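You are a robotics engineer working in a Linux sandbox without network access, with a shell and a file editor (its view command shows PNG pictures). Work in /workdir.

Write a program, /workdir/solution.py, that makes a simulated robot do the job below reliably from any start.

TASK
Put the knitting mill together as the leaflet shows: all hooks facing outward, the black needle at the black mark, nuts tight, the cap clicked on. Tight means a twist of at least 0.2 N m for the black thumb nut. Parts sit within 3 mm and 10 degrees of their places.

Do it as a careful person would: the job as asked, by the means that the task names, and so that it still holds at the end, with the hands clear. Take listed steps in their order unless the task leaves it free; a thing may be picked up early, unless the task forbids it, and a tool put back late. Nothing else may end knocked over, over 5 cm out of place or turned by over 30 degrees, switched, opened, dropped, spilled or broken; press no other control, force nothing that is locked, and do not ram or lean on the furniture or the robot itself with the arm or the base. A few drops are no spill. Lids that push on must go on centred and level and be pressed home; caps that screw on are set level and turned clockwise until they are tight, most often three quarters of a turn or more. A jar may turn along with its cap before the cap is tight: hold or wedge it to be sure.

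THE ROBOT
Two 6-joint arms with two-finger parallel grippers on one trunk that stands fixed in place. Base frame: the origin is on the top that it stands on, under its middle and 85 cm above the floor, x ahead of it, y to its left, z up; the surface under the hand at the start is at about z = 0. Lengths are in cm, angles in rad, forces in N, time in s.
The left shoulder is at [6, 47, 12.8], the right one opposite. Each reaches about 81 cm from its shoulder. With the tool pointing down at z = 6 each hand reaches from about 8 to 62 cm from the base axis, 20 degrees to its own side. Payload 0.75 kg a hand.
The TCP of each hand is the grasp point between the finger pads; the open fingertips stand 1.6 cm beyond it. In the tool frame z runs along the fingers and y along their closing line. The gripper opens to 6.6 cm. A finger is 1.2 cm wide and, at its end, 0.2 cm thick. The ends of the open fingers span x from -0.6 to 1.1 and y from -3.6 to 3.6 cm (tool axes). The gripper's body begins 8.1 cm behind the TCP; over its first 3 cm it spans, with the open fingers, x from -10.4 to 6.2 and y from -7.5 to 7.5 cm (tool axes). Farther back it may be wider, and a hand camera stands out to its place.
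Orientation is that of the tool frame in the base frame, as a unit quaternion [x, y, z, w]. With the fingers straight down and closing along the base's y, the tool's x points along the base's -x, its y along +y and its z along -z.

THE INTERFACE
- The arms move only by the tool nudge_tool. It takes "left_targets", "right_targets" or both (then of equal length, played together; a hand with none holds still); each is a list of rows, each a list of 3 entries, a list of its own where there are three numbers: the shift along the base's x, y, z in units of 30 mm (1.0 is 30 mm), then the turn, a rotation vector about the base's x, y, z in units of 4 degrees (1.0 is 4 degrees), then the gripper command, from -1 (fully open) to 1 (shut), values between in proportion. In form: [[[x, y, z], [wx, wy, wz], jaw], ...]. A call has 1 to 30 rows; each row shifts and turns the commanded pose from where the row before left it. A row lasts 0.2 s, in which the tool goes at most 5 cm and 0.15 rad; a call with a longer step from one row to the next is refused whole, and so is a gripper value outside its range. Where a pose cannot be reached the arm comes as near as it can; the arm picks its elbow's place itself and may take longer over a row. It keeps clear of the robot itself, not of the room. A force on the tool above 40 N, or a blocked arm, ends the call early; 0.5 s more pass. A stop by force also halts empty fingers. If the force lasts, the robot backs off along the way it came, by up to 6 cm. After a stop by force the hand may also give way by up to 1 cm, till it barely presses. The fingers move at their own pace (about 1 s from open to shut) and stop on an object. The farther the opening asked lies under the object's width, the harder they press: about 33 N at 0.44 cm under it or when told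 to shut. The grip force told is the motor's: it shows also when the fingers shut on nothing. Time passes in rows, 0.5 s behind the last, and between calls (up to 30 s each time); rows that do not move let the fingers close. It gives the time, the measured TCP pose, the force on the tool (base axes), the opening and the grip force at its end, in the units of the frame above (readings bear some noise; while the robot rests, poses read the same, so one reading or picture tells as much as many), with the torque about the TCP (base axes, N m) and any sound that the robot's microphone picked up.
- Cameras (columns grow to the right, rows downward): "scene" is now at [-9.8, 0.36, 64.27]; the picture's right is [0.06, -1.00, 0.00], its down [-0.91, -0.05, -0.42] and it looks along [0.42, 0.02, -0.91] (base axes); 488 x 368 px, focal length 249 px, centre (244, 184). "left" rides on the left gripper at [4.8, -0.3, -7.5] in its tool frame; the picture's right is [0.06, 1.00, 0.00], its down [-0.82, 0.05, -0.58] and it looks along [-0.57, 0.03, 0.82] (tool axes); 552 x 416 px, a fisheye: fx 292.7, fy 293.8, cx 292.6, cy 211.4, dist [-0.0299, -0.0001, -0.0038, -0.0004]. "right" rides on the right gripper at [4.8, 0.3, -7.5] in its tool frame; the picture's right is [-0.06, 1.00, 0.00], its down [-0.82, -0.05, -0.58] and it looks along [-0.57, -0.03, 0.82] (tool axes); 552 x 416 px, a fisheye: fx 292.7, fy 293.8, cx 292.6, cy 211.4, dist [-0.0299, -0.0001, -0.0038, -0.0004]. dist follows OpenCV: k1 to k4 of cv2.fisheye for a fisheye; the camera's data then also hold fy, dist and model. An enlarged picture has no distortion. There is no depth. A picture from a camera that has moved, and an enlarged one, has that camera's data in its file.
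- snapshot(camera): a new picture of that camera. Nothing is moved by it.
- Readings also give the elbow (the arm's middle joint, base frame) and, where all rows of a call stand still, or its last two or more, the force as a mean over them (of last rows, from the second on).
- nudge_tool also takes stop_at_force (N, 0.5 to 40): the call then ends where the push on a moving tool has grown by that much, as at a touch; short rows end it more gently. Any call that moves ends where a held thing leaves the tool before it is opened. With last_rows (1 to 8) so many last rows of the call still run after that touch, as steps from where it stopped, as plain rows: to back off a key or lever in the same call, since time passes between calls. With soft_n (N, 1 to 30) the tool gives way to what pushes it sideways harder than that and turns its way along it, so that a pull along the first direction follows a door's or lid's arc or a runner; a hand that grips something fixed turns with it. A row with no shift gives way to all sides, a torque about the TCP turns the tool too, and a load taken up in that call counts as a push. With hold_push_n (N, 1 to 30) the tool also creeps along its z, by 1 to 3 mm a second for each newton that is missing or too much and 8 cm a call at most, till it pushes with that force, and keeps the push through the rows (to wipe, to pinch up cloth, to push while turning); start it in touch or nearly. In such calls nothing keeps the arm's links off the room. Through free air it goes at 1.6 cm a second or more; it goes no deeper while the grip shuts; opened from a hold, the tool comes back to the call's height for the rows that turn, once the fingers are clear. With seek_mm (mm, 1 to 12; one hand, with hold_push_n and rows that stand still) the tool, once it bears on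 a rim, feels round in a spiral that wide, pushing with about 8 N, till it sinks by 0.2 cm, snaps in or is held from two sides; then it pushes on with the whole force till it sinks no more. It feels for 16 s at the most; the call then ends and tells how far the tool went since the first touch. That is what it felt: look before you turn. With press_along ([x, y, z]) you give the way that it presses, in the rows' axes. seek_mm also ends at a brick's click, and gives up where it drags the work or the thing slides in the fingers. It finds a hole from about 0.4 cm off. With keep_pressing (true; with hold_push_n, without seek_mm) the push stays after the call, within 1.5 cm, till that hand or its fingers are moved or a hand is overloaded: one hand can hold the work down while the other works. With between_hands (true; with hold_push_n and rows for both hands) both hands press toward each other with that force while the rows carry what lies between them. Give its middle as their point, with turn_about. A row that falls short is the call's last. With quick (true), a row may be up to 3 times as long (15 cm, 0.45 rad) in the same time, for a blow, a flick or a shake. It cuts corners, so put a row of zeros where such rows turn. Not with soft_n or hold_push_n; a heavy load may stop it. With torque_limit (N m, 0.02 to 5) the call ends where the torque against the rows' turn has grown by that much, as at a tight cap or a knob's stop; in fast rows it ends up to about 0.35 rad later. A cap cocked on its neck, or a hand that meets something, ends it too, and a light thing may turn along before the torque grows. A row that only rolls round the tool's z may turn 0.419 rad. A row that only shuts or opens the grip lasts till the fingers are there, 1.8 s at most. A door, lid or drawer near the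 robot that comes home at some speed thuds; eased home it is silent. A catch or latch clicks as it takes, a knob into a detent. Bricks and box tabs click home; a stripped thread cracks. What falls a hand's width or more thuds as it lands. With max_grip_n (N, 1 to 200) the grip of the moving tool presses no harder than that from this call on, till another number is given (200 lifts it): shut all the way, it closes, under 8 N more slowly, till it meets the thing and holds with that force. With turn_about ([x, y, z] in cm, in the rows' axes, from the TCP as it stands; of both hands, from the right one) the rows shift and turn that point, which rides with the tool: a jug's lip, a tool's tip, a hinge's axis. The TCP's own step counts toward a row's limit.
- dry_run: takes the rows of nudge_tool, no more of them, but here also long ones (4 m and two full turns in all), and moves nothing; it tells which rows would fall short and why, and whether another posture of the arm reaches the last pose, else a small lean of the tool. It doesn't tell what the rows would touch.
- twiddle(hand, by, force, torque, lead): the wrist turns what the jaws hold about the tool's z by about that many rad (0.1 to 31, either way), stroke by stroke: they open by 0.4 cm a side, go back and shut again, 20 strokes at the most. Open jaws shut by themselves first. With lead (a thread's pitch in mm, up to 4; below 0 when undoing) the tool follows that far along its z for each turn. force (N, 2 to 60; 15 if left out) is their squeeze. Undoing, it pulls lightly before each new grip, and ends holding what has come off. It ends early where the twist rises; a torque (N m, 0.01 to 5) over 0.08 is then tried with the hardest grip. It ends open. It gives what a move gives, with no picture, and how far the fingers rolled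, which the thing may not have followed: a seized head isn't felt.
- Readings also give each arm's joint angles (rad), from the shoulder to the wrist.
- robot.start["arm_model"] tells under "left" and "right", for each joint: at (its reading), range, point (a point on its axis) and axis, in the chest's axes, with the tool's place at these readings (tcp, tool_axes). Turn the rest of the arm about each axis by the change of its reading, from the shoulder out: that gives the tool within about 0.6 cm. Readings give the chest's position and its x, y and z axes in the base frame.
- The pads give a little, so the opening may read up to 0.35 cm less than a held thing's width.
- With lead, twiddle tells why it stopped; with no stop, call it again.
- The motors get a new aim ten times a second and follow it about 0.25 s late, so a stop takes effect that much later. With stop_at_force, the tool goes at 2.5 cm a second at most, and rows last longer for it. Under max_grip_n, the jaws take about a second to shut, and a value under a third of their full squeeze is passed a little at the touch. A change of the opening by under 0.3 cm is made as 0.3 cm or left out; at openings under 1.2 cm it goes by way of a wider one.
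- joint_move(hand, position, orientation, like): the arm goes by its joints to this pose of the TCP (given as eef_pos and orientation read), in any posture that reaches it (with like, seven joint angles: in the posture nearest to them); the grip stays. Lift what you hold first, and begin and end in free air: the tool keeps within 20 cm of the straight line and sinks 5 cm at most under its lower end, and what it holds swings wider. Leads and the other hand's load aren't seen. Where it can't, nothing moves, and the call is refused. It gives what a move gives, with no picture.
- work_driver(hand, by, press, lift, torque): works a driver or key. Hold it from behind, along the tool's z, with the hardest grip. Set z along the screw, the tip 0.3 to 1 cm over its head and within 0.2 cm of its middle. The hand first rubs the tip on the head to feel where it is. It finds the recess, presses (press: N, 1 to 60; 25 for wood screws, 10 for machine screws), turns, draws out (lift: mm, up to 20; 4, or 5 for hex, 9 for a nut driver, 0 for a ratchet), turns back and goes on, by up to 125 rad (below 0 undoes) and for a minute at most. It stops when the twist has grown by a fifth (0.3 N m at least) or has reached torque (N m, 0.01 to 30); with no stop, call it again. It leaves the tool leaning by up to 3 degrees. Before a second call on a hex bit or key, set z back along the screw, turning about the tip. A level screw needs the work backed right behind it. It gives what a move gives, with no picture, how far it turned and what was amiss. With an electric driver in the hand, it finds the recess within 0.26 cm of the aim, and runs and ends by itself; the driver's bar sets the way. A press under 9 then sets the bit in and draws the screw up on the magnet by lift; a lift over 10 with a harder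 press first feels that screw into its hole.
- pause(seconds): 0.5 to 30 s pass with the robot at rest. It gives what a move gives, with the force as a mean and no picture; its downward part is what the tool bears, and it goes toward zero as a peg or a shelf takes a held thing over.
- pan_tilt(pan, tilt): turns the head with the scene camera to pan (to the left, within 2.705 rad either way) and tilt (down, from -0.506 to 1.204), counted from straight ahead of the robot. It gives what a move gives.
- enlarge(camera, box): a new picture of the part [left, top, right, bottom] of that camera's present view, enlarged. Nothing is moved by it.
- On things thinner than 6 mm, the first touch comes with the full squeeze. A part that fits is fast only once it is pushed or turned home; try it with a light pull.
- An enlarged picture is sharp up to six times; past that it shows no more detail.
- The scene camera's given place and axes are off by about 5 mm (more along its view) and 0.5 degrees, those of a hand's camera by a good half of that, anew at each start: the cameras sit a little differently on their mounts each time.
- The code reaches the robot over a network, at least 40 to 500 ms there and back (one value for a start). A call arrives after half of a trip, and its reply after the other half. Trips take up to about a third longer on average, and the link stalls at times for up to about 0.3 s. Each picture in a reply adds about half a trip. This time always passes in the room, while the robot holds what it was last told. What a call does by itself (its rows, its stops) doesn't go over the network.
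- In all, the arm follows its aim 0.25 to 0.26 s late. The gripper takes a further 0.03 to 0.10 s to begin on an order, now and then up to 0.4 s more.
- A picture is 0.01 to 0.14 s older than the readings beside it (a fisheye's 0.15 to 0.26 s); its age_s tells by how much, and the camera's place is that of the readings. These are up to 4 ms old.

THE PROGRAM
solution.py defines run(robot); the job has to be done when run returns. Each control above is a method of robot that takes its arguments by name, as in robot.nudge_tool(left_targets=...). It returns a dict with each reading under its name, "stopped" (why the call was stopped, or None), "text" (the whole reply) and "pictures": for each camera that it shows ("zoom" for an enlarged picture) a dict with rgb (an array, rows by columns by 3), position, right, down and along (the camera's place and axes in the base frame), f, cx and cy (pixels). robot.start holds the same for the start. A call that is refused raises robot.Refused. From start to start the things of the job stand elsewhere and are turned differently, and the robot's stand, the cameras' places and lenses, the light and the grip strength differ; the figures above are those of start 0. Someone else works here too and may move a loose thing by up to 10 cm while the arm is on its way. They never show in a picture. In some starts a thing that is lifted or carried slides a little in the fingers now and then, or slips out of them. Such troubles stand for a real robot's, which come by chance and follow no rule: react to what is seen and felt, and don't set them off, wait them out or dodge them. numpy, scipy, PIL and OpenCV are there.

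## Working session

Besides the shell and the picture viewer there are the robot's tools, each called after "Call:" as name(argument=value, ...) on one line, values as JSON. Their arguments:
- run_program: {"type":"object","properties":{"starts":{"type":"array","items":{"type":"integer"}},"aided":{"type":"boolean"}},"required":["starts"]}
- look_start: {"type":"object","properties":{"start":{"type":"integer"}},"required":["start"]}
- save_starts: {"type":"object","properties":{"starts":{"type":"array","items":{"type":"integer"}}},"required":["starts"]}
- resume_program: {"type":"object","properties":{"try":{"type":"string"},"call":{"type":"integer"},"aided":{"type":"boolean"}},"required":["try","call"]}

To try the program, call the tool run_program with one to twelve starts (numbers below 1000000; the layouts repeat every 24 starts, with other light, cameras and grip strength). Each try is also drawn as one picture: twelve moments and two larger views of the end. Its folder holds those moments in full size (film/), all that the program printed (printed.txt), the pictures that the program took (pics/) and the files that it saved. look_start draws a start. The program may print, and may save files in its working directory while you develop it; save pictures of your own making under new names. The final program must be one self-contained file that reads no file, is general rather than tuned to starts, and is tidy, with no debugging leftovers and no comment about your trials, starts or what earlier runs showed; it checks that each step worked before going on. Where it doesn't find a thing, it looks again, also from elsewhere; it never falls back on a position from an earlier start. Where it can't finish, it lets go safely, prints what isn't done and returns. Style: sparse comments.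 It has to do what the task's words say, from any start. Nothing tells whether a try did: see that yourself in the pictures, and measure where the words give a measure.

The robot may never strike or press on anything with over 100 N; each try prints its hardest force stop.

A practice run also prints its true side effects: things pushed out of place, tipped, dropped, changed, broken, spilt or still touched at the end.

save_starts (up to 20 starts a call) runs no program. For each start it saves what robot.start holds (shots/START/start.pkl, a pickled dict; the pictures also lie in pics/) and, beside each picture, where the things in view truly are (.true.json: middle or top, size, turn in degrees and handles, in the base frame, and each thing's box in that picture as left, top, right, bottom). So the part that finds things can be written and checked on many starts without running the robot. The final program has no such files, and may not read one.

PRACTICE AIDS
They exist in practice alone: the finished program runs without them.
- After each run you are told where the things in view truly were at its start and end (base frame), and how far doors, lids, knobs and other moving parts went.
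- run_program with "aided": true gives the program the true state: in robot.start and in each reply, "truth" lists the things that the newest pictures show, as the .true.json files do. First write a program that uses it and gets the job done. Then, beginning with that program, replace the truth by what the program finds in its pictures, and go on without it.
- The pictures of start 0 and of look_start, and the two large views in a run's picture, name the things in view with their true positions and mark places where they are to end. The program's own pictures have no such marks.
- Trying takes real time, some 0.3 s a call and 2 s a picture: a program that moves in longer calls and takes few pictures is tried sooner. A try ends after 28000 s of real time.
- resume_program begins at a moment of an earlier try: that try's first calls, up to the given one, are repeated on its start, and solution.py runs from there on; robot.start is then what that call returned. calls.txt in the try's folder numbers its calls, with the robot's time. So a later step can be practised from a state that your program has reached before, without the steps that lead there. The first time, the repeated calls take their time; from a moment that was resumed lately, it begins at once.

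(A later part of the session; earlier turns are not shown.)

View /workdir/runs/053_start20/film.png

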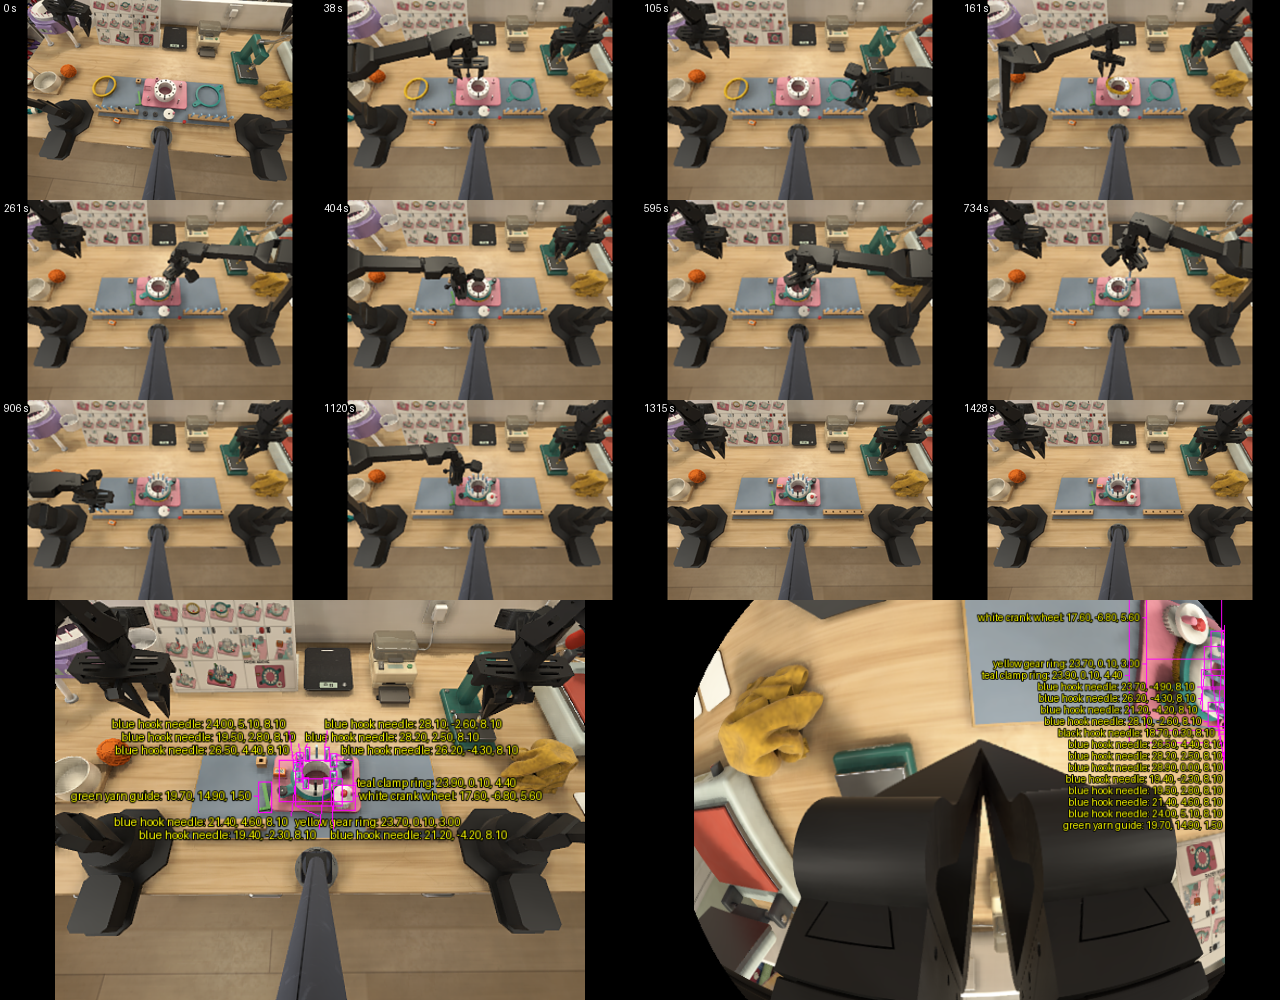

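View /workdir/runs/053_start22/film.png

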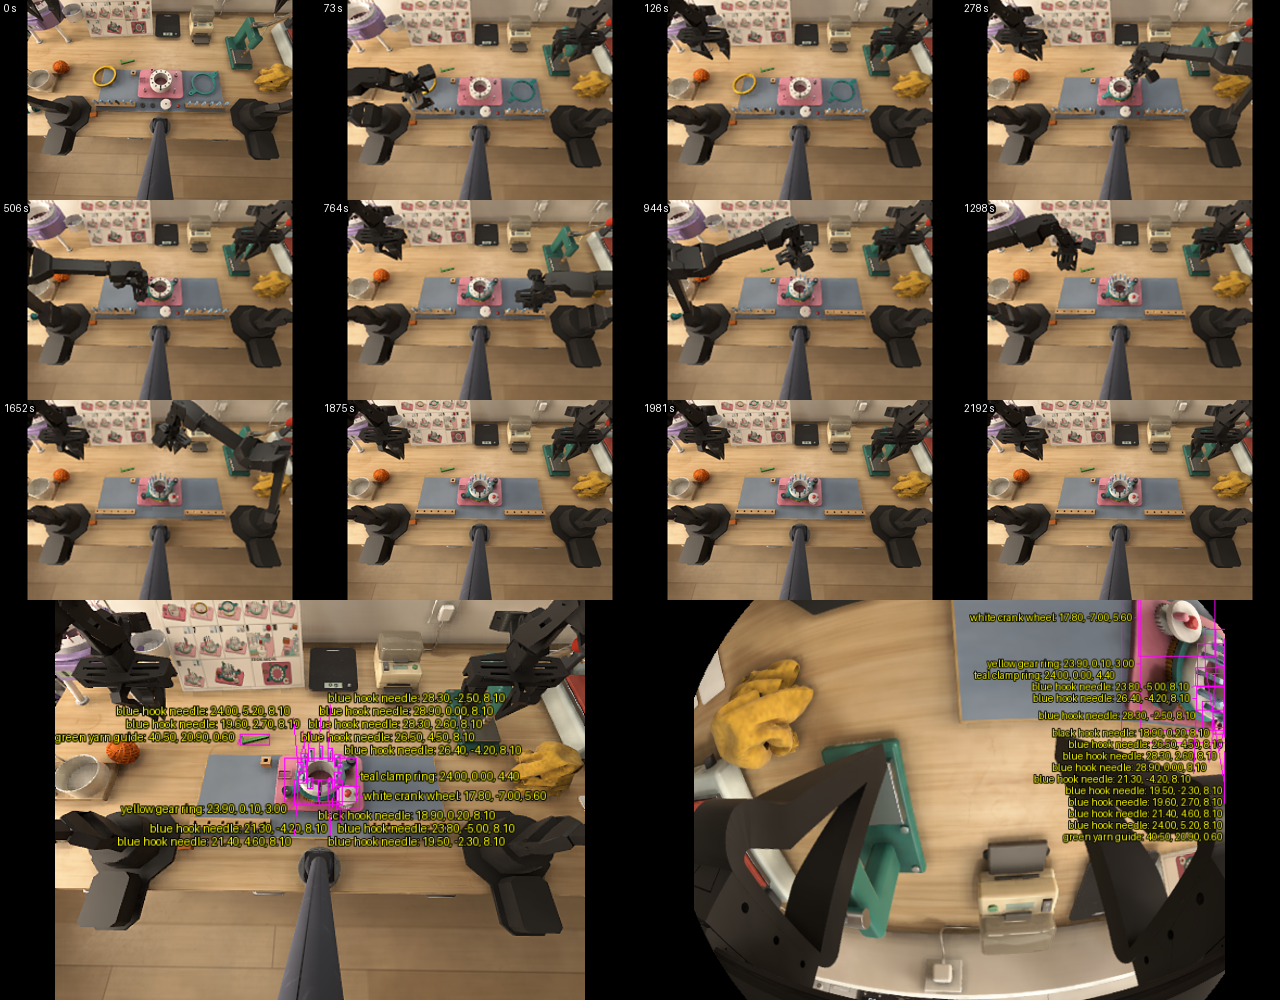

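```bash
cd /workdir && ls -ld --time-style=full-iso runs/053_* tmp/final_053.py | awk '{print $7, $9}'; for s in 20 22 46; do ls -l --time-style=full-iso runs/053_start$s/pics | awk 'NR==2{print $7,$9} END{print $7,$9}'; done; cat exp/log.py; cat exp/base.py; cat tools/mock.py; cat tools/dev.py; cat tmp/plan2.py
```

```text
06:55:15.967381077 runs/053_start104
07:01:54.275397877 runs/053_start105
07:07:50.015412882 runs/053_start106
06:55:57.935382847 runs/053_start107
07:14:01.271428540 runs/053_start20
06:59:07.651390849 runs/053_start21
07:14:34.927429960 runs/053_start22
06:55:11.843380903 runs/053_start23
07:14:59.559430999 runs/053_start44
06:53:58.579377813 runs/053_start45
07:32:53.243476285 runs/053_start46
06:57:18.051386226 runs/053_start47
06:24:14.102474873 tmp/final_053.py
00:00:00.000000000 000_left.json
00:00:00.000000000 762_zoom.png
00:00:00.000000000 000_left.json
00:00:00.000000000 999_zoom.png
00:00:00.000000000 000_left.json
00:00:00.000000000 999_zoom.png
import pickle, time
np.set_printoptions(precision=2, suppress=True, linewidth=200)
SAVED=[];LAGLOG=[];LOG=[]
def say(*a):
    LOG.append(' '.join(str(x) for x in a))
def keep(v,tag,a=None,**k):
    if a is not None: k.update(side=a.side,width=a.width)
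    d=dict(v.__dict__);d['rgb']=(v.rgb*255).round().astype(np.uint8);d['hands']=[];d.pop('fingers',0);d['tag']=tag;d.update(k);SAVED.append(d);say('   [%d %s]'%(len(SAVED)-1,tag));return v
def dump(extra=None):
    pickle.dump((SAVED,extra),open('views.pkl','wb'));pickle.dump(LAGLOG,open('lag.pkl','wb'));open('log.txt','w').write('\n'.join(LOG)+'\n')
MM=np.r_[[10]*3,[57.3]*3]
def rel(A,Bt):
    D=inv(A)@Bt;return (np.r_[D[:3,3],rotvec(D[:3,:3])]*MM).round(1)
def wrel(A,Bt): return (gap(A,Bt)*MM).round(1)
def sounds(a): return [l[:90] for l in a.reply['text'].split('\n')[0:] if not l.startswith(('left_','right_','chest','head pan','left joints','right joints','t:','stops so far')) and l.strip() and l not in QUIET]
QUIET=set();MOUTH=False
def brief(r): return ' / '.join(l for l in r['text'].split('\n') if not any(l.startswith(k) for k in ('left_','right_','chest','head pan','left joints','right joints')))
TRUTH={}
class Spy:
    def __init__(s,r): s.r=r;s.n=0;s.t=0
    def __getattr__(s,k):
        f=getattr(s.r,k)
        if k in('start','Refused'): return f
        def g(**a):
            r=f(**a);s.n+=1;s.t=r.get('t',s.t)
            if r.get('truth'):
                TRUTH['now']=r['truth']
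            return r
        return g
def truth(name,near=None):
    L=TRUTH.get('now',[]);L=L.get('things',[]) if isinstance(L,dict) else L
    L=[t for t in L if name in t['name']]
    if near is not None: L=sorted(L,key=lambda t:norm(np.array(t['centre'][:2])-near[:2]))[:1]
    return [{k:v for k,v in t.items() if k not in('box',)} for t in L]
def guarded(body,ck=None):
    def run(robot):
        robot=Spy(robot);B=restore(ck,robot) if ck else Fitter(robot)
        try: body(B,robot)
        except Exception:
            import traceback;say(traceback.format_exc());print(traceback.format_exc()[-600:])
        finally: dump(dict(mill=B.mill))
    return run

def table():
    G=globals();T={}
    for k,v in list(G.items()):
        if isinstance(v,Part):
            T['part '+k]=v
            for i,g in enumerate(v.grasps): T.setdefault('grasp %s %d'%(k,i),g)
    for k in ('MILL','RACK','BLOCK'): T[k]=G[k]
    for i,s in enumerate(SEATS): T['seat %d'%i]=s
    return T
def checkpoint(B,k):
    ids={id(v):n for n,v in table().items()};ids[id(B.robot)]='robot'
    class P(pickle.Pickler):
        def persistent_id(s,o): return ids.get(id(o)) or ('class '+o.__name__ if isinstance(o,type) and globals().get(o.__name__) is o else None)
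    wide,B.wide=B.wide,None;d=dict(wide.__dict__);d['rgb']=(wide.rgb*255).astype(np.uint8)
    for a in B.arms: a.whole.rgb=None;a.reply={k:v for k,v in a.reply.items() if k!='pictures'}
    P(open('ck%d.pkl'%B.robot.n,'wb')).dump((B.__dict__,d));B.wide=wide
    say('# ck seat',k,'call',B.robot.n)
def restore(path,robot):
    T=table();T['robot']=robot
    class U(pickle.Unpickler):
        def persistent_load(s,n): return globals()[n[6:]] if n.startswith('class ') else T[n]
    st,d=U(open(path,'rb')).load();B=Fitter.__new__(Fitter);B.__dict__.update({'tried':[],**st})
    B.wide=View.__new__(View);B.wide.__dict__.update(d);B.wide.rgb=d['rgb'].astype(np.float32)/255
    robot.n=int(path.split('ck')[-1][:-4]);return B
import numpy as np, pickle, time
from scipy.spatial.transform import Rotation as Rot
np.set_printoptions(precision=3, suppress=True, linewidth=200)
DOWN=np.array([[-1,0,0],[0,1,0],[0,0,-1.]])
def Rz(a): return Rot.from_euler('z',a,degrees=True).as_matrix()
def Ry(a): return Rot.from_euler('y',a,degrees=True).as_matrix()
def Rx(a): return Rot.from_euler('x',a,degrees=True).as_matrix()
LOG=[]
class X:
    def __init__(s,robot):
        s.robot=robot; s.r=robot.start; s.jaw={'left':-1,'right':-1}
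        s.cmd={h:s.pose(h) for h in ('left','right')}
        LOG.append(('start',{},robot.start))
    def call(s,name,**k):
        r=getattr(s.robot,name)(**k)
        LOG.append((name,k,r))
        if 'left_eef_pos' in r: s.r=r
        return r
    def pose(s,h):
        return np.array(s.r[h+'_eef_pos']),Rot.from_quat(s.r[h+'_orientation']).as_matrix()
    def rel(s,h,d,w=(0,0,0),n=None,still=0,**k):
        d=np.array(d,float);w=np.array(w,float)
        if n is None: n=int(max(1,np.ceil(np.linalg.norm(d)/2.5),np.ceil(np.linalg.norm(w)/0.13)))
        rows=[[list(map(float,d/n/3)),list(map(float,np.degrees(w)/n/4)),s.jaw[h]]]*n+[[[0,0,0],[0,0,0],s.jaw[h]]]*still
        while rows:
            r=s.call('nudge_tool',**{h+'_targets':rows[:30]},**k); rows=rows[30:]
        p,R=s.cmd[h]; s.cmd[h]=(p+d,Rot.from_rotvec(w).as_matrix()@R)
        return r
    def go(s,h,p,R,**k):
        p0,R0=s.cmd[h]
        return s.rel(h,np.array(p)-p0,Rot.from_matrix(R@R0.T).as_rotvec(),**k)
    def show(s,h,tag=''):
        p,R=s.pose(h);pc,Rc=s.cmd[h]
        print(tag,'t',s.r['t'],p,'err',p-pc,np.degrees(Rot.from_matrix(R@Rc.T).as_rotvec()),'F',s.r[h+'_wrist_force'],s.r[h+'_joint angles'],s.r['stopped'])
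    def save(s):
        pickle.dump(LOG,open('log.pkl','wb'))
"""kinematic stand-in for the robot: catches crashes and unreachable poses, no real pictures"""
import runpy,pickle,sys,copy,os
import numpy as np
G=runpy.run_path('/workdir/solution.py')
pose,moved,gap,Rotation=G['pose'],G['moved'],G['gap'],G['Rotation']
class Mock:
    class Refused(Exception): pass
    def __init__(s,n=0):
        s.start=pickle.load(open(f'/workdir/shots/{n}/start.pkl','rb'));s.r=dict(s.start)
        s.a={h:G['Arm'](s,h) for h in('left','right')};s.C={h:a.read for h,a in s.a.items()};s.q={h:a.q for h,a in s.a.items()};s.t=0
    def nudge_tool(s,**k):
        r=dict(s.r);r['text']=''
        for h,a in s.a.items():
            rows=k.get(h+'_targets',[]);assert len(rows)<=30
            for row in rows:
                d=np.r_[np.array(row[0])*3,np.radians(row[1])*4];assert np.linalg.norm(d[:3])<=5 and np.linalg.norm(d[3:])<=.15
                s.C[h]=moved(s.C[h],d);qc=a.solve(s.C[h],s.q[h]);b=np.array([3,22,7,5,6,5])*1e-3;qc=qc+np.array([0,8,14,0,-5,0])*1e-3
                s.q[h]=np.clip(s.q[h],qc-b,qc+b);r[h+'_grip_width']=(1-row[2])*3.3;s.t+=.2
            T=a.chain(s.q[h])[0];r[h+'_eef_pos']=T[:3,3].tolist();r[h+'_orientation']=Rotation.from_matrix(T[:3,:3]).as_quat().tolist();r[h+'_joint angles']=np.insert(s.q[h],2,0).tolist()
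        s.t+=.7;r['t']=round(s.t,1);s.r=r;return r
    def pic(s,camera):
        p=dict(s.start['pictures'][camera])
        if camera in s.a:
            a=s.a[camera];T=a.chain(s.q[camera])[0]@a.lens;p.update(position=T[:3,3],right=T[:3,0],down=T[:3,1],along=T[:3,2])
        return p
    def snapshot(s,camera): return {'pictures':{camera:s.pic(camera)}}
    def enlarge(s,camera,box): return {'pictures':{'zoom':s.pic(camera)}}
    def pan_tilt(s,**k): return s.r
os.makedirs('/workdir/tmp/mock',exist_ok=True);os.chdir('/workdir/tmp/mock')
G['run'](Mock())
import pickle,sys,glob,json
from scipy.optimize import least_squares
LAGLOG=[];MOUTH=False
def say(*a): print(*a)
def keep(v,*a,**k): return v
def rel(A,Bt):
    D=inv(A)@Bt;return (np.r_[D[:3,3],rotvec(D[:3,:3])]*np.r_[[10]*3,[57.3]*3]).round(1)
def wrel(A,Bt): return (gap(A,Bt)*np.r_[[10]*3,[57.3]*3]).round(1)
for f in sorted(glob.glob('/workdir/src/*.py')): exec(open(f).read())
np.set_printoptions(precision=3, suppress=True, linewidth=200)
def oldviews(path):
    L=pickle.load(open(path,'rb'));out=[];last=None
    for n,k,r in L:
        if 'left_eef_pos' in r: last=r
        if n in('snapshot','enlarge'):
            c=View(list(r['pictures'].values())[0]);c.name=k['camera'];c.r=last;c.zoom=n=='enlarge';c.hands=[];out.append(c)
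    return L,out
def overlay(view,things,scale=3,box=None,fit=None):
    im=cv2.resize((view.rgb*255).clip(0,255).astype(np.uint8),None,fx=scale,fy=scale,interpolation=cv2.INTER_CUBIC)
    for i,(s,T) in enumerate(things):
        _,uv,*_=contour(view,s,T,view.hands+things[:i]+things[i+1:])
        for u in (uv+.5)*scale-.5: cv2.circle(im,tuple(np.round(u*16).astype(int)),10,(0,0,255),-1,cv2.LINE_AA,4)
    if box is not None: im=im[int(box[1]*scale):int(box[3]*scale),int(box[0]*scale):int(box[2]*scale)]
    return im
def sheet(ims,cols,out='/workdir/tmp/m.png'):
    h=max(i.shape[0] for i in ims);w=max(i.shape[1] for i in ims)
    M=np.zeros((h*((len(ims)+cols-1)//cols),w*cols,3),np.uint8)
    for k,i in enumerate(ims): M[k//cols*h:k//cols*h+i.shape[0],k%cols*w:k%cols*w+i.shape[1]]=i
    cv2.imwrite(out,M[...,::-1])
def ortho(view,z,xr,yr,res=40):
    xx,yy=np.meshgrid(np.arange(xr[1],xr[0],-1/res),np.arange(yr[1],yr[0],-1/res),indexing='ij')
    im=(view.sample(view.project(np.stack([xx,yy,0*xx+z],-1)))*255).astype(np.uint8)
    for x in range(int(np.ceil(xr[0])),int(xr[1])+1):
        for y in range(int(np.ceil(yr[0])),int(yr[1])+1):
            cv2.circle(im,(int((yr[1]-y)*res),int((xr[1]-x)*res)),1,(0,0,255),-1)
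    return im
def allsolids(shape): return [x for s in shape for x in [s]+list(s.holes)]
def refine(build,par,obs,fixed=(),rounds=3,reach=3,sig=0.3,quiet=False):
    """obs: list of dict(views,T,prior,others); build(par)->shape"""
    names=[k for k in par if k not in fixed];par=dict(par);par0=dict(par)
    for it in range(rounds):
        shape=build(par);S=allsolids(shape);C=np.concatenate([s.corners for s in S])
        dC=np.array([(np.concatenate([s.corners for s in allsolids(build({**par,k:par[k]+1e-3}))])-C)/1e-3 for k in names])
        PP=[];DD=[];o0=0
        for s in S:
            n=len(s.corners)
            for P,run in s.edges[:,:2]:
                v=s.corners-P;t=v@unit(run);on=np.linalg.norm(v-t[:,None]*unit(run),axis=1)<1e-4
                i=np.where(on&(t<0),t,-1e9).argmax();j=np.where(on&(t>0),t,1e9).argmin();w=-t[i]/(t[j]-t[i])
                PP.append(P);DD.append((1-w)*dC[:,o0+i]+w*dC[:,o0+j])
            o0+=n
        from scipy.spatial import cKDTree
        tree=cKDTree(PP);DD=np.array(DD);n=len(names)+1
        H=np.diag([sig**-2]*(n-1)+[1.]);g=np.r_[[(par0[k]-par[k])/sig**2 for k in names],0];e2=0;ws=0
        for o in obs:
            o.setdefault('T0',o['T'])
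            f=Fit(o['views'],shape,o['T0'],o['prior'],o.get('others',()),reaches=(reach+2,reach,reach),start=o['T']);o['T']=f.T;o['fit']=f
            if not hasattr(f,'found'): continue
            J=[];M=[];W=[]
            for view,local,target,normal,w,con in f.found:
                P=put(f.T,local);uv=view.project(P)
                G=1e3*np.stack([((view.project(P+1e-3*e)-uv)*normal).sum(1) for e in np.eye(3)],1)
                D=DD[tree.query(local)[1]]@f.T[:3,:3].T
                J.append(np.c_[np.einsum('nkj,nj->nk',D,G),con,G,np.cross(P-f.T[:3,3],G)]);m=((target-uv)*normal).sum(1)
                M.append(m);W.append(w/(1+(m/(reach/2.5))**2)**2)
            J=np.concatenate(J);M=np.concatenate(M);W=np.concatenate(W)
            A=J.T@(J*W[:,None]);b=J.T@(M*W);A[n:,n:]+=o['prior'];b[n:]+=o['prior']@gap(f.T,o['T0'])
            K=A[:n,n:]@np.linalg.inv(A[n:,n:]);H+=A[:n,:n]-K@A[n:,:n];g+=b[:n]-K@b[n:];e2+=W@M**2;ws+=W.sum()
        d=np.linalg.solve(H,g)
        for k,x in zip(names,d): par[k]+=x
        if not quiet: print('round',it,'rms %.3f'%np.sqrt(e2/ws),'bias px %.2f'%d[-1],'step %.3f'%abs(d[:-1]).max())
    sd=np.sqrt(np.diag(np.linalg.inv(H)))
    print(', '.join('%s=%.3f(%.0f)'%(k,par[k],1000*s) for k,s in zip(names,sd)))
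    return par
class LazyView(View):
    def __init__(s): pass
    def __getattr__(s,k):
        if k=='rgb':
            s.rgb=s.u8.astype(np.float32)/255;return s.rgb
        raise AttributeError(k)
def load(run):
    S,extra=pickle.load(open(glob.glob(f'/workdir/runs/{run}'+('' if 'start' in run else '*')+'/views.pkl')[0],'rb'));out=[]
    for d in S:
        v=LazyView();d['u8']=d.pop('rgb');v.__dict__.update(d);out.append(v)
        if 'tool' in d and 'width' in d: v.hands=[(fingers(round(v.width,2)),v.tool)]
    return out,extra
def raw(v,scale=1,text=None):
    im=cv2.resize((v.rgb*255).astype(np.uint8),None,fx=scale,fy=scale,interpolation=cv2.INTER_CUBIC)
    if text is not None: cv2.putText(im,str(text),(4,16),0,.55,(255,0,0),2)
    return im
class Par(dict): __getattr__=dict.__getitem__
def wire(view,things,scale=1,box=None,hidden=False,col=(0,0,255)):
    im=cv2.resize((view.rgb*255).clip(0,255).astype(np.uint8),None,fx=scale,fy=scale,interpolation=cv2.INTER_CUBIC)
    eye=view.T[:3,3]
    for shape,T in things:
        for s in shape:
            e=put(inv(T),eye);fr=(s.edges[:,2:]*(e-s.edges[:,0])[:,None]).sum(-1)>0
            sharp=(s.edges[:,2]*s.edges[:,3]).sum(1)<.8
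            P=put(T,np.concatenate([s.edges[(fr[:,0]!=fr[:,1])|(sharp&fr.any(1))][:,0],s.rims[:,0]]))
            d,_=cast(things,eye,unit(P-eye));ok=(d>np.linalg.norm(P-eye,axis=1)-.1)|hidden
            uv=view.project(P[ok]);uv=uv[view.shows(uv,0)]
            for u in (uv+.5)*scale-.5: cv2.circle(im,tuple(np.round(u*16).astype(int)),12,col,-1,cv2.LINE_AA,4)
    if box is not None: im=im[int(box[1]*scale):int(box[3]*scale),int(box[0]*scale):int(box[2]*scale)]
    return im
def triang(pairs):
    A=np.zeros((3,3));b=np.zeros(3)
    for v,uv in pairs:
        d=v.rays(np.array(uv,float));M=np.eye(3)-np.outer(d,d);A+=M;b+=M@v.T[:3,3]
    P=np.linalg.solve(A,b)
    return P,[round(norm(v.project(P)-uv),1) for v,uv in pairs]
def crop(v,P,half,size=360,text=None,things=None):
    u=v.project(np.array(P,float));r=half*v.f[0]/norm(v.T[:3,3]-P);s=size/(2*r)
    im=wire(v,things or [],s)
    M=np.array([[1,0,-(u[0]+.5-r)*s],[0,1,-(u[1]+.5-r)*s]]);im=cv2.warpAffine(im,M.round(),(size,size))
    if text is not None: cv2.putText(im,str(text),(4,16),0,.55,(255,0,0),2)
    return im
def uncrop(v,P,half,size,xy):
    u=v.project(np.array(P,float));r=half*v.f[0]/norm(v.T[:3,3]-P);s=size/(2*r)
    o=np.round(-(u+.5-r)*s);return (np.array(xy)-o+.5)/s-.5
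def sens(build,par,names):
    from scipy.spatial import cKDTree
    shape=build(par);S=allsolids(shape);C=np.concatenate([s.corners for s in S])
    dC=np.array([(np.concatenate([s.corners for s in allsolids(build({**par,k:par[k]+1e-3}))])-C)/1e-3 for k in names])
    PP=[];DD=[];o0=0
    for s in S:
        for P,run in s.edges[:,:2]:
            v=s.corners-P;t=v@unit(run);on=np.linalg.norm(v-t[:,None]*unit(run),axis=1)<1e-4
            i=np.where(on&(t<0),t,-1e9).argmax();j=np.where(on&(t>0),t,1e9).argmin();w=-t[i]/(t[j]-t[i])
            PP.append(P);DD.append((1-w)*dC[:,o0+i]+w*dC[:,o0+j])
        o0+=len(s.corners)
    return shape,cKDTree(PP),np.array(DD)
def refine_fixed(build,par,views,sig={},rounds=(12,8,5,3,2),others=lambda v:[]):
    """build(par,view)->shape in the views' frame"""
    names=[k for k in par if sig.get(k,.3)>0];par=dict(par);par0=dict(par);sg=np.array([sig.get(k,.3) for k in names])
    for reach in rounds:
        J=[];M=[];W=[]
        for v in views:
            shape,tree,DD=sens(lambda p:build(Par(p),v),par,names)
            P,uv,normal,own,beyond=contour(v,shape,np.eye(4),others(v))
            if not len(uv): continue
            m,w,con=find_edges(v,uv,normal,own,beyond,reach)
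            G=1e3*np.stack([((v.project(P+1e-3*e)-uv)*normal).sum(1) for e in np.eye(3)],1)
            J.append(np.c_[np.einsum('nkj,nj->nk',DD[tree.query(P)[1]],G),con*(v.dist is None),con*(v.dist is not None)]);M.append(m);W.append(w)
        J,M,W=map(np.concatenate,(J,M,W));d=np.zeros(J.shape[1])
        for sc in (reach,reach/2,reach/3):
            w=W/(1+((M-J@d)/sc)**2)**2
            H=J.T@(J*w[:,None])+np.diag(np.r_[sg**-2,4,4]);d=np.linalg.solve(H,J.T@(M*w)+np.r_[[par0[k]-par[k] for k in names]/sg**2,0,0])
        for k,x in zip(names,d): par[k]+=x
        print('reach',reach,'share %.2f'%(w.sum()/len(w)),'rms %.2f'%np.sqrt(w@(M-J@d)**2/w.sum()),'bloom',d[-2:])
    print(', '.join('%s=%.3f(%.0f)'%(k,par[k],1000*s) for k,s in zip(names,np.sqrt(np.diag(np.linalg.inv(H))))))
    return par
exec(open('tools/dev.py').read())
exec(open('exp/log.py').read())
import time
class R:
    n=0
    def dry_run(s,**k): return dict(text='')
for run in sys.argv[1:]:
    ck=sorted(glob.glob(f'runs/{run}/ck*.pkl'),key=lambda f:int(f.split('ck')[-1][:-4]))[0]
    B=restore(ck,R());out=[];t0=time.time()
    for k,seat in enumerate(SEATS):
        for n in range(4):
            try: p=B.choose(seat)
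            except Exception as e: out.append(f'{k}:FAIL {e}');break
            T0,T1=p.start@p.grasp.T,B.mill@p.seat.T@p.turn@p.grasp.T
            out.append('%d%s:%.1f'%(k,p.arm.side[0],p.cost)+('' if k<18 else str([(round(heading(-T[:3,0])/DEG),round(180-tilt(T)/DEG)) for T in (T0,T1)]))+'*'*(p.seat is not seat))
            pc=p.piece;pc.T=B.mill@p.seat.T@p.turn;pc.holder=MILL if p.seat.T[2,3]>BOARD+1 else RACK if p.seat.entry else None
            if p.seat is seat: pc.seat=seat;break
    print(run,' '.join(out),'%.0fs'%(time.time()-t0),flush=True)
```

```bash
cd /workdir && cat tools/common.py tools/mont.py; ls shots | tr '\n' ' '; awk '{print $1,$2,$4}' runs/053_start22/calls.txt | sed -n '625,800p' | tr '\n' ';'; cat exp/e40.py exp/e41.py
```

```text
import pickle, numpy as np, cv2
from scipy.spatial.transform import Rotation as Rot
from scipy.optimize import least_squares
from scipy import ndimage as ndi
np.set_printoptions(precision=3, suppress=True, linewidth=200)
def rv(w): return Rot.from_rotvec(w).as_matrix()
def lg(R): return Rot.from_matrix(R).as_rotvec()
class Cam:
    def __init__(s,p):
        s.img=p['rgb'];s.p=np.array(p['position'],float)
        u,_,v=np.linalg.svd(np.array([p['right'],p['down'],p['along']],float).T);s.R=u@v
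        s.f=np.array([p['f'],p.get('fy',p['f'])]);s.c=np.array([p['cx'],p['cy']]);s.k=p.get('dist') if p.get('model')=='fisheye' else None
    def pix(s,Q):
        if s.k is None: return Q[...,:2]/Q[...,2:]*s.f+s.c
        r=np.linalg.norm(Q[...,:2],axis=-1,keepdims=True)+1e-9;t=np.arctan2(r,Q[...,2:]);t2=t*t;k=s.k
        return Q[...,:2]/r*t*(1+t2*(k[0]+t2*(k[1]+t2*(k[2]+t2*k[3]))))*s.f+s.c
    def proj(s,P,p=None,R=None):
        return s.pix((P-(s.p if p is None else p))@(s.R if R is None else R))
    def rays(s,uv):
        m=(np.asarray(uv,float)-s.c)/s.f
        if s.k is None: d=np.concatenate([m,np.ones_like(m[...,:1])],-1)
        else:
            r=np.linalg.norm(m,axis=-1,keepdims=True)+1e-9;t=r.copy();k=s.k
            for _ in range(8):
                t2=t*t;t=r/(1+t2*(k[0]+t2*(k[1]+t2*(k[2]+t2*k[3]))))
            d=np.concatenate([m/r*np.sin(t),np.cos(t)],-1)
        d=d@s.R.T
        return d/np.linalg.norm(d,axis=-1,keepdims=True)
    def plane(s,uv,z):
        d=s.rays(uv);return s.p+d*((z-s.p[2])/d[...,2:])
def views(path):
    L=pickle.load(open(path,'rb'));out=[];last=None
    for n,k,r in L:
        if 'left_eef_pos' in r: last=r
        if n in('snapshot','enlarge'):
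            pic=list(r['pictures'].values())[0]
            c=Cam(pic);c.name=k['camera'];c.r=last;c.zoom=n=='enlarge';out.append(c)
    return L,out
import sys
from PIL import Image, ImageDraw
def mont(files,out,cols=2,scale=1.0,label=True):
    ims=[Image.open(f).convert('RGB') for f in files]
    ims=[i.resize((int(i.width*scale),int(i.height*scale)),Image.LANCZOS) for i in ims]
    w=max(i.width for i in ims);h=max(i.height for i in ims)
    rows=(len(ims)+cols-1)//cols
    M=Image.new('RGB',(w*cols,h*rows))
    d=ImageDraw.Draw(M)
    for k,(i,f) in enumerate(zip(ims,files)):
        M.paste(i,((k%cols)*w,(k//cols)*h))
        if label: d.text(((k%cols)*w+3,(k//cols)*h+3),f.split('/')[-1],fill=(255,255,0))
    M.save(out)
if __name__=='__main__':
    mont(sys.argv[4:],sys.argv[1],int(sys.argv[2]),float(sys.argv[3]))
0 1 10 11 12 13 14 15 16 17 18 19 2 3 4 5 6 7 8 9 625 1241.2 nudge_tool;626 1243.2 nudge_tool;627 1243.6 enlarge;628 1246.5 nudge_tool;629 1246.9 snapshot;630 1247.7 enlarge;631 1249.5 nudge_tool;632 1250.9 nudge_tool;633 1252.4 nudge_tool;634 1253.9 nudge_tool;635 1255.4 nudge_tool;636 1257.0 nudge_tool;637 1258.9 nudge_tool;638 1260.5 nudge_tool;639 1262.3 nudge_tool;640 1263.9 nudge_tool;641 1265.6 nudge_tool;642 1266.9 nudge_tool;643 1268.7 nudge_tool;644 1273.3 nudge_tool;645 1273.7 enlarge;646 1274.4 enlarge;647 1275.2 enlarge;648 1275.9 enlarge;649 1276.9 enlarge;650 1277.6 enlarge;651 1278.6 enlarge;652 1279.3 enlarge;653 1280.0 enlarge;654 1280.6 enlarge;655 1281.1 enlarge;656 1281.9 enlarge;657 1282.7 enlarge;658 1283.5 enlarge;659 1284.2 enlarge;660 1284.9 enlarge;661 1286.0 enlarge;662 1286.7 enlarge;663 1287.5 enlarge;664 1288.1 enlarge;665 1288.8 enlarge;666 1289.4 enlarge;667 1290.0 enlarge;668 1290.7 enlarge;669 1291.5 enlarge;670 1292.2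 enlarge;671 1292.8 enlarge;672 1298.1 nudge_tool;673 1298.5 snapshot;674 1299.1 enlarge;675 1304.3 nudge_tool;676 1304.7 snapshot;677 1305.3 enlarge;678 1312.2 nudge_tool;679 1312.6 snapshot;680 1318.0 nudge_tool;681 1318.3 snapshot;682 1323.5 nudge_tool;683 1328.6 nudge_tool;684 1329.0 snapshot;685 1334.2 nudge_tool;686 1334.5 snapshot;687 1335.2 enlarge;688 1342.4 nudge_tool;689 1342.8 snapshot;690 1343.5 enlarge;691 1344.2 enlarge;692 1345.1 enlarge;693 1350.8 nudge_tool;694 1351.2 snapshot;695 1352.8 nudge_tool;696 1354.1 nudge_tool;697 1356.2 nudge_tool;698 1361.1 nudge_tool;699 1361.5 snapshot;700 1362.1 enlarge;701 1362.7 enlarge;702 1366.5 enlarge;703 1367.1 enlarge;704 1368.0 enlarge;705 1368.7 enlarge;706 1369.5 enlarge;707 1371.4 enlarge;708 1372.4 enlarge;709 1373.2 enlarge;710 1373.9 enlarge;711 1374.8 enlarge;712 1375.8 enlarge;713 1376.5 enlarge;714 1377.1 enlarge;715 1378.1 enlarge;716 1378.7 enlarge;717 1379.5 enlarge;718 1380.1 enlarge;719 1380.7 enlarge;720 1381.4 enlarge;721 1382.1 enlarge;722 1383.0 enlarge;723 1383.7 enlarge;724 1384.4 enlarge;725 1385.2 enlarge;726 1385.8 enlarge;727 1386.7 enlarge;728 1387.3 enlarge;729 1388.1 enlarge;730 1388.6 enlarge;731 1389.2 enlarge;732 1389.8 enlarge;733 1390.4 enlarge;734 1391.0 enlarge;735 1391.5 enlarge;736 1396.8 nudge_tool;737 1397.2 snapshot;738 1397.8 enlarge;739 1403.0 nudge_tool;740 1403.5 snapshot;741 1404.2 enlarge;742 1411.1 nudge_tool;743 1411.5 snapshot;744 1412.1 enlarge;745 1417.6 nudge_tool;746 1418.0 snapshot;747 1423.2 nudge_tool;748 1428.3 nudge_tool;749 1428.8 snapshot;750 1429.4 enlarge;751 1435.1 nudge_tool;752 1435.5 snapshot;753 1436.2 enlarge;754 1437.0 enlarge;755 1444.0 nudge_tool;756 1444.4 snapshot;757 1445.2 enlarge;758 1445.8 enlarge;759 1446.7 enlarge;760 1447.5 enlarge;761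 1453.0 nudge_tool;762 1453.4 snapshot;763 1454.0 enlarge;764 1455.8 nudge_tool;765 1457.1 nudge_tool;766 1459.2 nudge_tool;767 1464.1 nudge_tool;768 1464.5 snapshot;769 1465.0 enlarge;770 1465.7 enlarge;771 1469.3 enlarge;772 1469.9 enlarge;773 1470.7 enlarge;774 1471.4 enlarge;775 1472.9 enlarge;776 1473.8 enlarge;777 1474.5 enlarge;778 1475.2 enlarge;779 1476.0 enlarge;780 1476.7 enlarge;781 1477.4 enlarge;782 1478.5 enlarge;783 1479.2 enlarge;784 1480.1 enlarge;785 1480.8 enlarge;786 1481.7 enlarge;787 1482.3 enlarge;788 1482.8 enlarge;789 1483.5 enlarge;790 1484.4 enlarge;791 1485.2 enlarge;792 1485.9 enlarge;793 1486.6 enlarge;794 1487.3 enlarge;795 1488.2 enlarge;796 1488.8 enlarge;797 1489.8 enlarge;798 1490.4 enlarge;799 1491.2 enlarge;800 1491.8 enlarge;def body(B,robot):
    B.take_stock()
    B.assemble()
    say('DONE',len(B.open_seats()),'t',robot.t,'calls',robot.n)
    B.scene();B.scene(B.mill[:3,3]+4*Z,4)
run=guarded(body,'/workdir/runs/048_start79/ck562.pkl')
WANT=SEATS[16:17];DROPS={}
def setup(k): DROPS[CRANK.name]=[((0.0,0.25,0.5,0.75,0.9)[k%5],(13.2,13.2,9,6)[k//5%4])]
TRAVEL=Fitter.travel
def dropping(self,arm,end,load=None,but=None):
    if load is not None and self.plan is not None and DROPS.get(self.plan.piece.part.name):
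        s,z=DROPS[self.plan.piece.part.name].pop(0)
        self.park(*(o for o in self.arms if o is not arm));self.parked.discard(arm)
        a,b,_=self.route(arm,arm.true(),end,load,but)
        z=max(z,9) if s>.1 else z
        T=moved(a,gap(a,b)*s);T=raised(T,z-(T@self.held)[2,3]);arm.fly(a,T)
        arm.fly(T@pose(R=rot(Y*(25 if int(s*100)%2 else -25)*DEG)));say('== DROP',s,put(T@self.held,self.plan.piece.part.middle))
        arm.grip(min(OPEN,arm.width+0.6));arm.grip(0)
        raise Trouble('dropped')
    return TRAVEL(self,arm,end,load,but)
Fitter.travel=dropping
Fitter.open_seats=lambda self:[s for s in WANT if s not in [p.seat for p in self.pieces if p.home]]
def body(B,robot):
    setup(int(abs(robot.start['left_eef_pos'][0])*100))
    B.prepare()
    B.assemble()
    say('DONE',len(B.open_seats()),'t',robot.t,'calls',robot.n)
    B.scene();B.scene(B.mill[:3,3]+4*Z,4)
run=guarded(body)
```

```bash
cd /workdir && ls runs/053_start22/pics | grep png | sort -n | head -24 | tr '\n' ' '; echo; ls runs/053_start22/pics | grep png | sort -n | wc -l; ls runs/053_start22/pics | grep -E 'left.png' | sort -n | tail -30 | tr '\n' ' '; echo;  awk '{print $1,$2,$4}' runs/053_start46/calls.txt | grep -v enlarge | awk '$1>600' | tr '\n' ';' | cut -c1-5000; ls runs/053_start46/pics | grep -E 'left.png' | sort -n | tail -40 | tr '\n' ' '
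```

```text
000_left.png 000_right.png 000_scene.png 008_scene.png 009_zoom.png 010_scene.png 011_zoom.png 012_zoom.png 013_zoom.png 014_zoom.png 015_zoom.png 017_zoom.png 018_zoom.png 020_zoom.png 021_zoom.png 022_zoom.png 025_left.png 028_left.png 032_left.png 035_left.png 038_left.png 041_left.png 043_left.png 047_right.png 
609
801_left.png 804_left.png 866_left.png 869_left.png 872_left.png 875_left.png 936_left.png 939_left.png 942_left.png 946_left.png 1005_left.png 1008_left.png 1011_left.png 1013_left.png 1074_left.png 1077_left.png 1080_left.png 1083_left.png 1144_left.png 1147_left.png 1150_left.png 1152_left.png 1218_left.png 1221_left.png 1224_left.png 1227_left.png 1288_left.png 1291_left.png 1295_left.png 1298_left.png 
601 1114.1 nudge_tool;602 1115.9 nudge_tool;603 1118.0 nudge_tool;604 1119.7 nudge_tool;605 1120.9 nudge_tool;606 1122.2 nudge_tool;607 1124.2 nudge_tool;609 1126.0 dry_run;610 1133.0 nudge_tool;611 1134.3 nudge_tool;613 1136.7 nudge_tool;614 1138.1 nudge_tool;615 1139.8 nudge_tool;616 1141.3 nudge_tool;617 1143.4 nudge_tool;618 1150.3 nudge_tool;619 1153.0 nudge_tool;620 1153.3 snapshot;622 1156.8 nudge_tool;623 1158.4 nudge_tool;624 1160.0 nudge_tool;625 1161.7 nudge_tool;626 1163.5 nudge_tool;627 1165.0 nudge_tool;628 1166.2 nudge_tool;629 1167.5 nudge_tool;630 1169.6 nudge_tool;632 1171.4 dry_run;633 1178.4 nudge_tool;634 1180.9 nudge_tool;636 1183.1 nudge_tool;637 1184.7 nudge_tool;638 1186.5 nudge_tool;639 1187.7 nudge_tool;640 1189.9 nudge_tool;641 1197.0 nudge_tool;642 1201.0 nudge_tool;643 1201.4 snapshot;645 1204.6 nudge_tool;646 1206.0 nudge_tool;647 1207.5 nudge_tool;648 1209.0 nudge_tool;649 1210.5 nudge_tool;650 1212.0 nudge_tool;651 1213.6 nudge_tool;652 1215.5 nudge_tool;653 1217.4 nudge_tool;654 1219.0 nudge_tool;655 1220.3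 nudge_tool;656 1221.5 nudge_tool;657 1223.6 nudge_tool;659 1225.3 dry_run;660 1232.3 nudge_tool;661 1234.5 nudge_tool;662 1239.8 nudge_tool;664 1242.0 nudge_tool;665 1243.7 nudge_tool;666 1245.2 nudge_tool;667 1246.7 nudge_tool;668 1248.1 nudge_tool;669 1249.5 nudge_tool;670 1251.6 nudge_tool;671 1258.6 nudge_tool;672 1261.7 nudge_tool;673 1262.0 snapshot;675 1265.3 nudge_tool;676 1266.8 nudge_tool;677 1268.2 nudge_tool;678 1269.9 nudge_tool;679 1271.8 nudge_tool;680 1273.4 nudge_tool;681 1274.8 nudge_tool;682 1276.2 nudge_tool;683 1277.4 nudge_tool;684 1279.5 nudge_tool;686 1281.3 dry_run;687 1288.3 nudge_tool;688 1290.8 nudge_tool;690 1293.0 nudge_tool;691 1294.5 nudge_tool;692 1296.2 nudge_tool;693 1297.5 nudge_tool;694 1299.5 nudge_tool;695 1306.5 nudge_tool;696 1308.4 nudge_tool;697 1308.8 snapshot;699 1312.3 nudge_tool;700 1313.8 nudge_tool;701 1315.3 nudge_tool;702 1317.2 nudge_tool;703 1319.0 nudge_tool;704 1320.5 nudge_tool;705 1321.7 nudge_tool;706 1323.0 nudge_tool;707 1325.1 nudge_tool;709 1327.1 dry_run;710 1334.0 nudge_tool;711 1335.4 nudge_tool;713 1337.6 nudge_tool;714 1339.3 nudge_tool;715 1341.0 nudge_tool;716 1342.2 nudge_tool;717 1344.2 nudge_tool;718 1350.8 nudge_tool;719 1351.1 snapshot;721 1354.4 nudge_tool;722 1355.9 nudge_tool;723 1357.6 nudge_tool;724 1359.5 nudge_tool;725 1361.3 nudge_tool;726 1362.7 nudge_tool;727 1364.0 nudge_tool;728 1365.2 nudge_tool;729 1367.4 nudge_tool;731 1369.2 dry_run;732 1375.2 nudge_tool;734 1377.5 nudge_tool;735 1379.1 nudge_tool;736 1380.8 nudge_tool;737 1382.0 nudge_tool;738 1384.1 nudge_tool;739 1389.2 nudge_tool;740 1389.5 snapshot;742 1392.8 nudge_tool;743 1394.3 nudge_tool;744 1396.0 nudge_tool;745 1398.0 nudge_tool;746 1399.9 nudge_tool;747 1401.5 nudge_tool;748 1402.8 nudge_tool;749 1404.0 nudge_tool;750 1406.0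 nudge_tool;752 1407.9 dry_run;753 1412.2 nudge_tool;755 1414.6 nudge_tool;756 1416.0 nudge_tool;757 1417.8 nudge_tool;758 1419.2 nudge_tool;759 1421.3 nudge_tool;760 1426.1 nudge_tool;761 1426.5 snapshot;763 1429.8 nudge_tool;764 1431.3 nudge_tool;765 1432.8 nudge_tool;766 1434.4 nudge_tool;767 1436.1 nudge_tool;768 1438.1 nudge_tool;769 1439.5 nudge_tool;770 1440.8 nudge_tool;771 1442.1 nudge_tool;772 1444.2 nudge_tool;774 1447.0 dry_run;775 1451.0 nudge_tool;776 1456.2 nudge_tool;778 1459.5 nudge_tool;779 1460.9 nudge_tool;780 1462.6 nudge_tool;781 1464.4 nudge_tool;782 1466.4 nudge_tool;783 1469.1 nudge_tool;784 1469.5 snapshot;786 1472.4 nudge_tool;787 1473.8 nudge_tool;788 1475.5 nudge_tool;789 1477.4 nudge_tool;790 1479.3 nudge_tool;791 1481.2 nudge_tool;792 1483.1 nudge_tool;793 1484.7 nudge_tool;794 1486.4 nudge_tool;795 1487.6 nudge_tool;796 1488.8 nudge_tool;797 1490.9 nudge_tool;799 1496.1 dry_run;800 1503.0 nudge_tool;801 1504.7 nudge_tool;803 1507.8 nudge_tool;804 1509.2 nudge_tool;805 1510.8 nudge_tool;806 1512.3 nudge_tool;807 1514.5 nudge_tool;808 1520.4 nudge_tool;809 1520.8 snapshot;811 1524.0 nudge_tool;812 1525.4 nudge_tool;813 1526.9 nudge_tool;814 1528.4 nudge_tool;815 1529.9 nudge_tool;816 1531.3 nudge_tool;817 1532.8 nudge_tool;818 1534.3 nudge_tool;819 1535.7 nudge_tool;820 1537.0 nudge_tool;821 1538.2 nudge_tool;822 1540.4 nudge_tool;824 1543.5 nudge_tool;825 1543.9 snapshot;827 1546.4 nudge_tool;828 1547.8 nudge_tool;829 1549.3 nudge_tool;830 1550.8 nudge_tool;831 1552.2 nudge_tool;832 1553.7 nudge_tool;833 1555.1 nudge_tool;834 1556.7 nudge_tool;835 1558.5 nudge_tool;836 1560.1 nudge_tool;837 1561.4 nudge_tool;838 1563.0 nudge_tool;839 1567.5 nudge_tool;876 1595.4 nudge_tool;877 1595.8 snapshot;879 1602.3 nudge_tool;880 1602.6 snapshot;881 1609.3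 nudge_tool;882 1609.7 snapshot;886 1617.7 nudge_tool;887 1618.0 snapshot;889 1623.7 nudge_tool;890 1629.0 nudge_tool;891 1629.3 snapshot;892 1634.6 nudge_tool;893 1634.9 snapshot;895 1642.6 nudge_tool;896 1642.9 snapshot;899 1649.9 nudge_tool;900 1650.3 snapshot;901 1651.7 nudge_tool;902 1653.0 nudge_tool;903 1655.1 nudge_tool;904
1046_left.png 1054_left.png 1062_left.png 1069_left.png 1080_left.png 1092_left.png 1162_left.png 1167_left.png 1169_left.png 1172_left.png 1200_left.png 1207_left.png 1214_left.png 1225_left.png 1233_left.png 1245_left.png 1313_left.png 1317_left.png 1319_left.png 1323_left.png 1389_left.png 1393_left.png 1395_left.png 1399_left.png 1468_left.png 1473_left.png 1475_left.png 1478_left.png 1546_left.png 1551_left.png 1553_left.png 1557_left.png 1624_left.png 1629_left.png 1631_left.png 1634_left.png 1703_left.png 1709_left.png 1711_left.png 1716_left.png 
```

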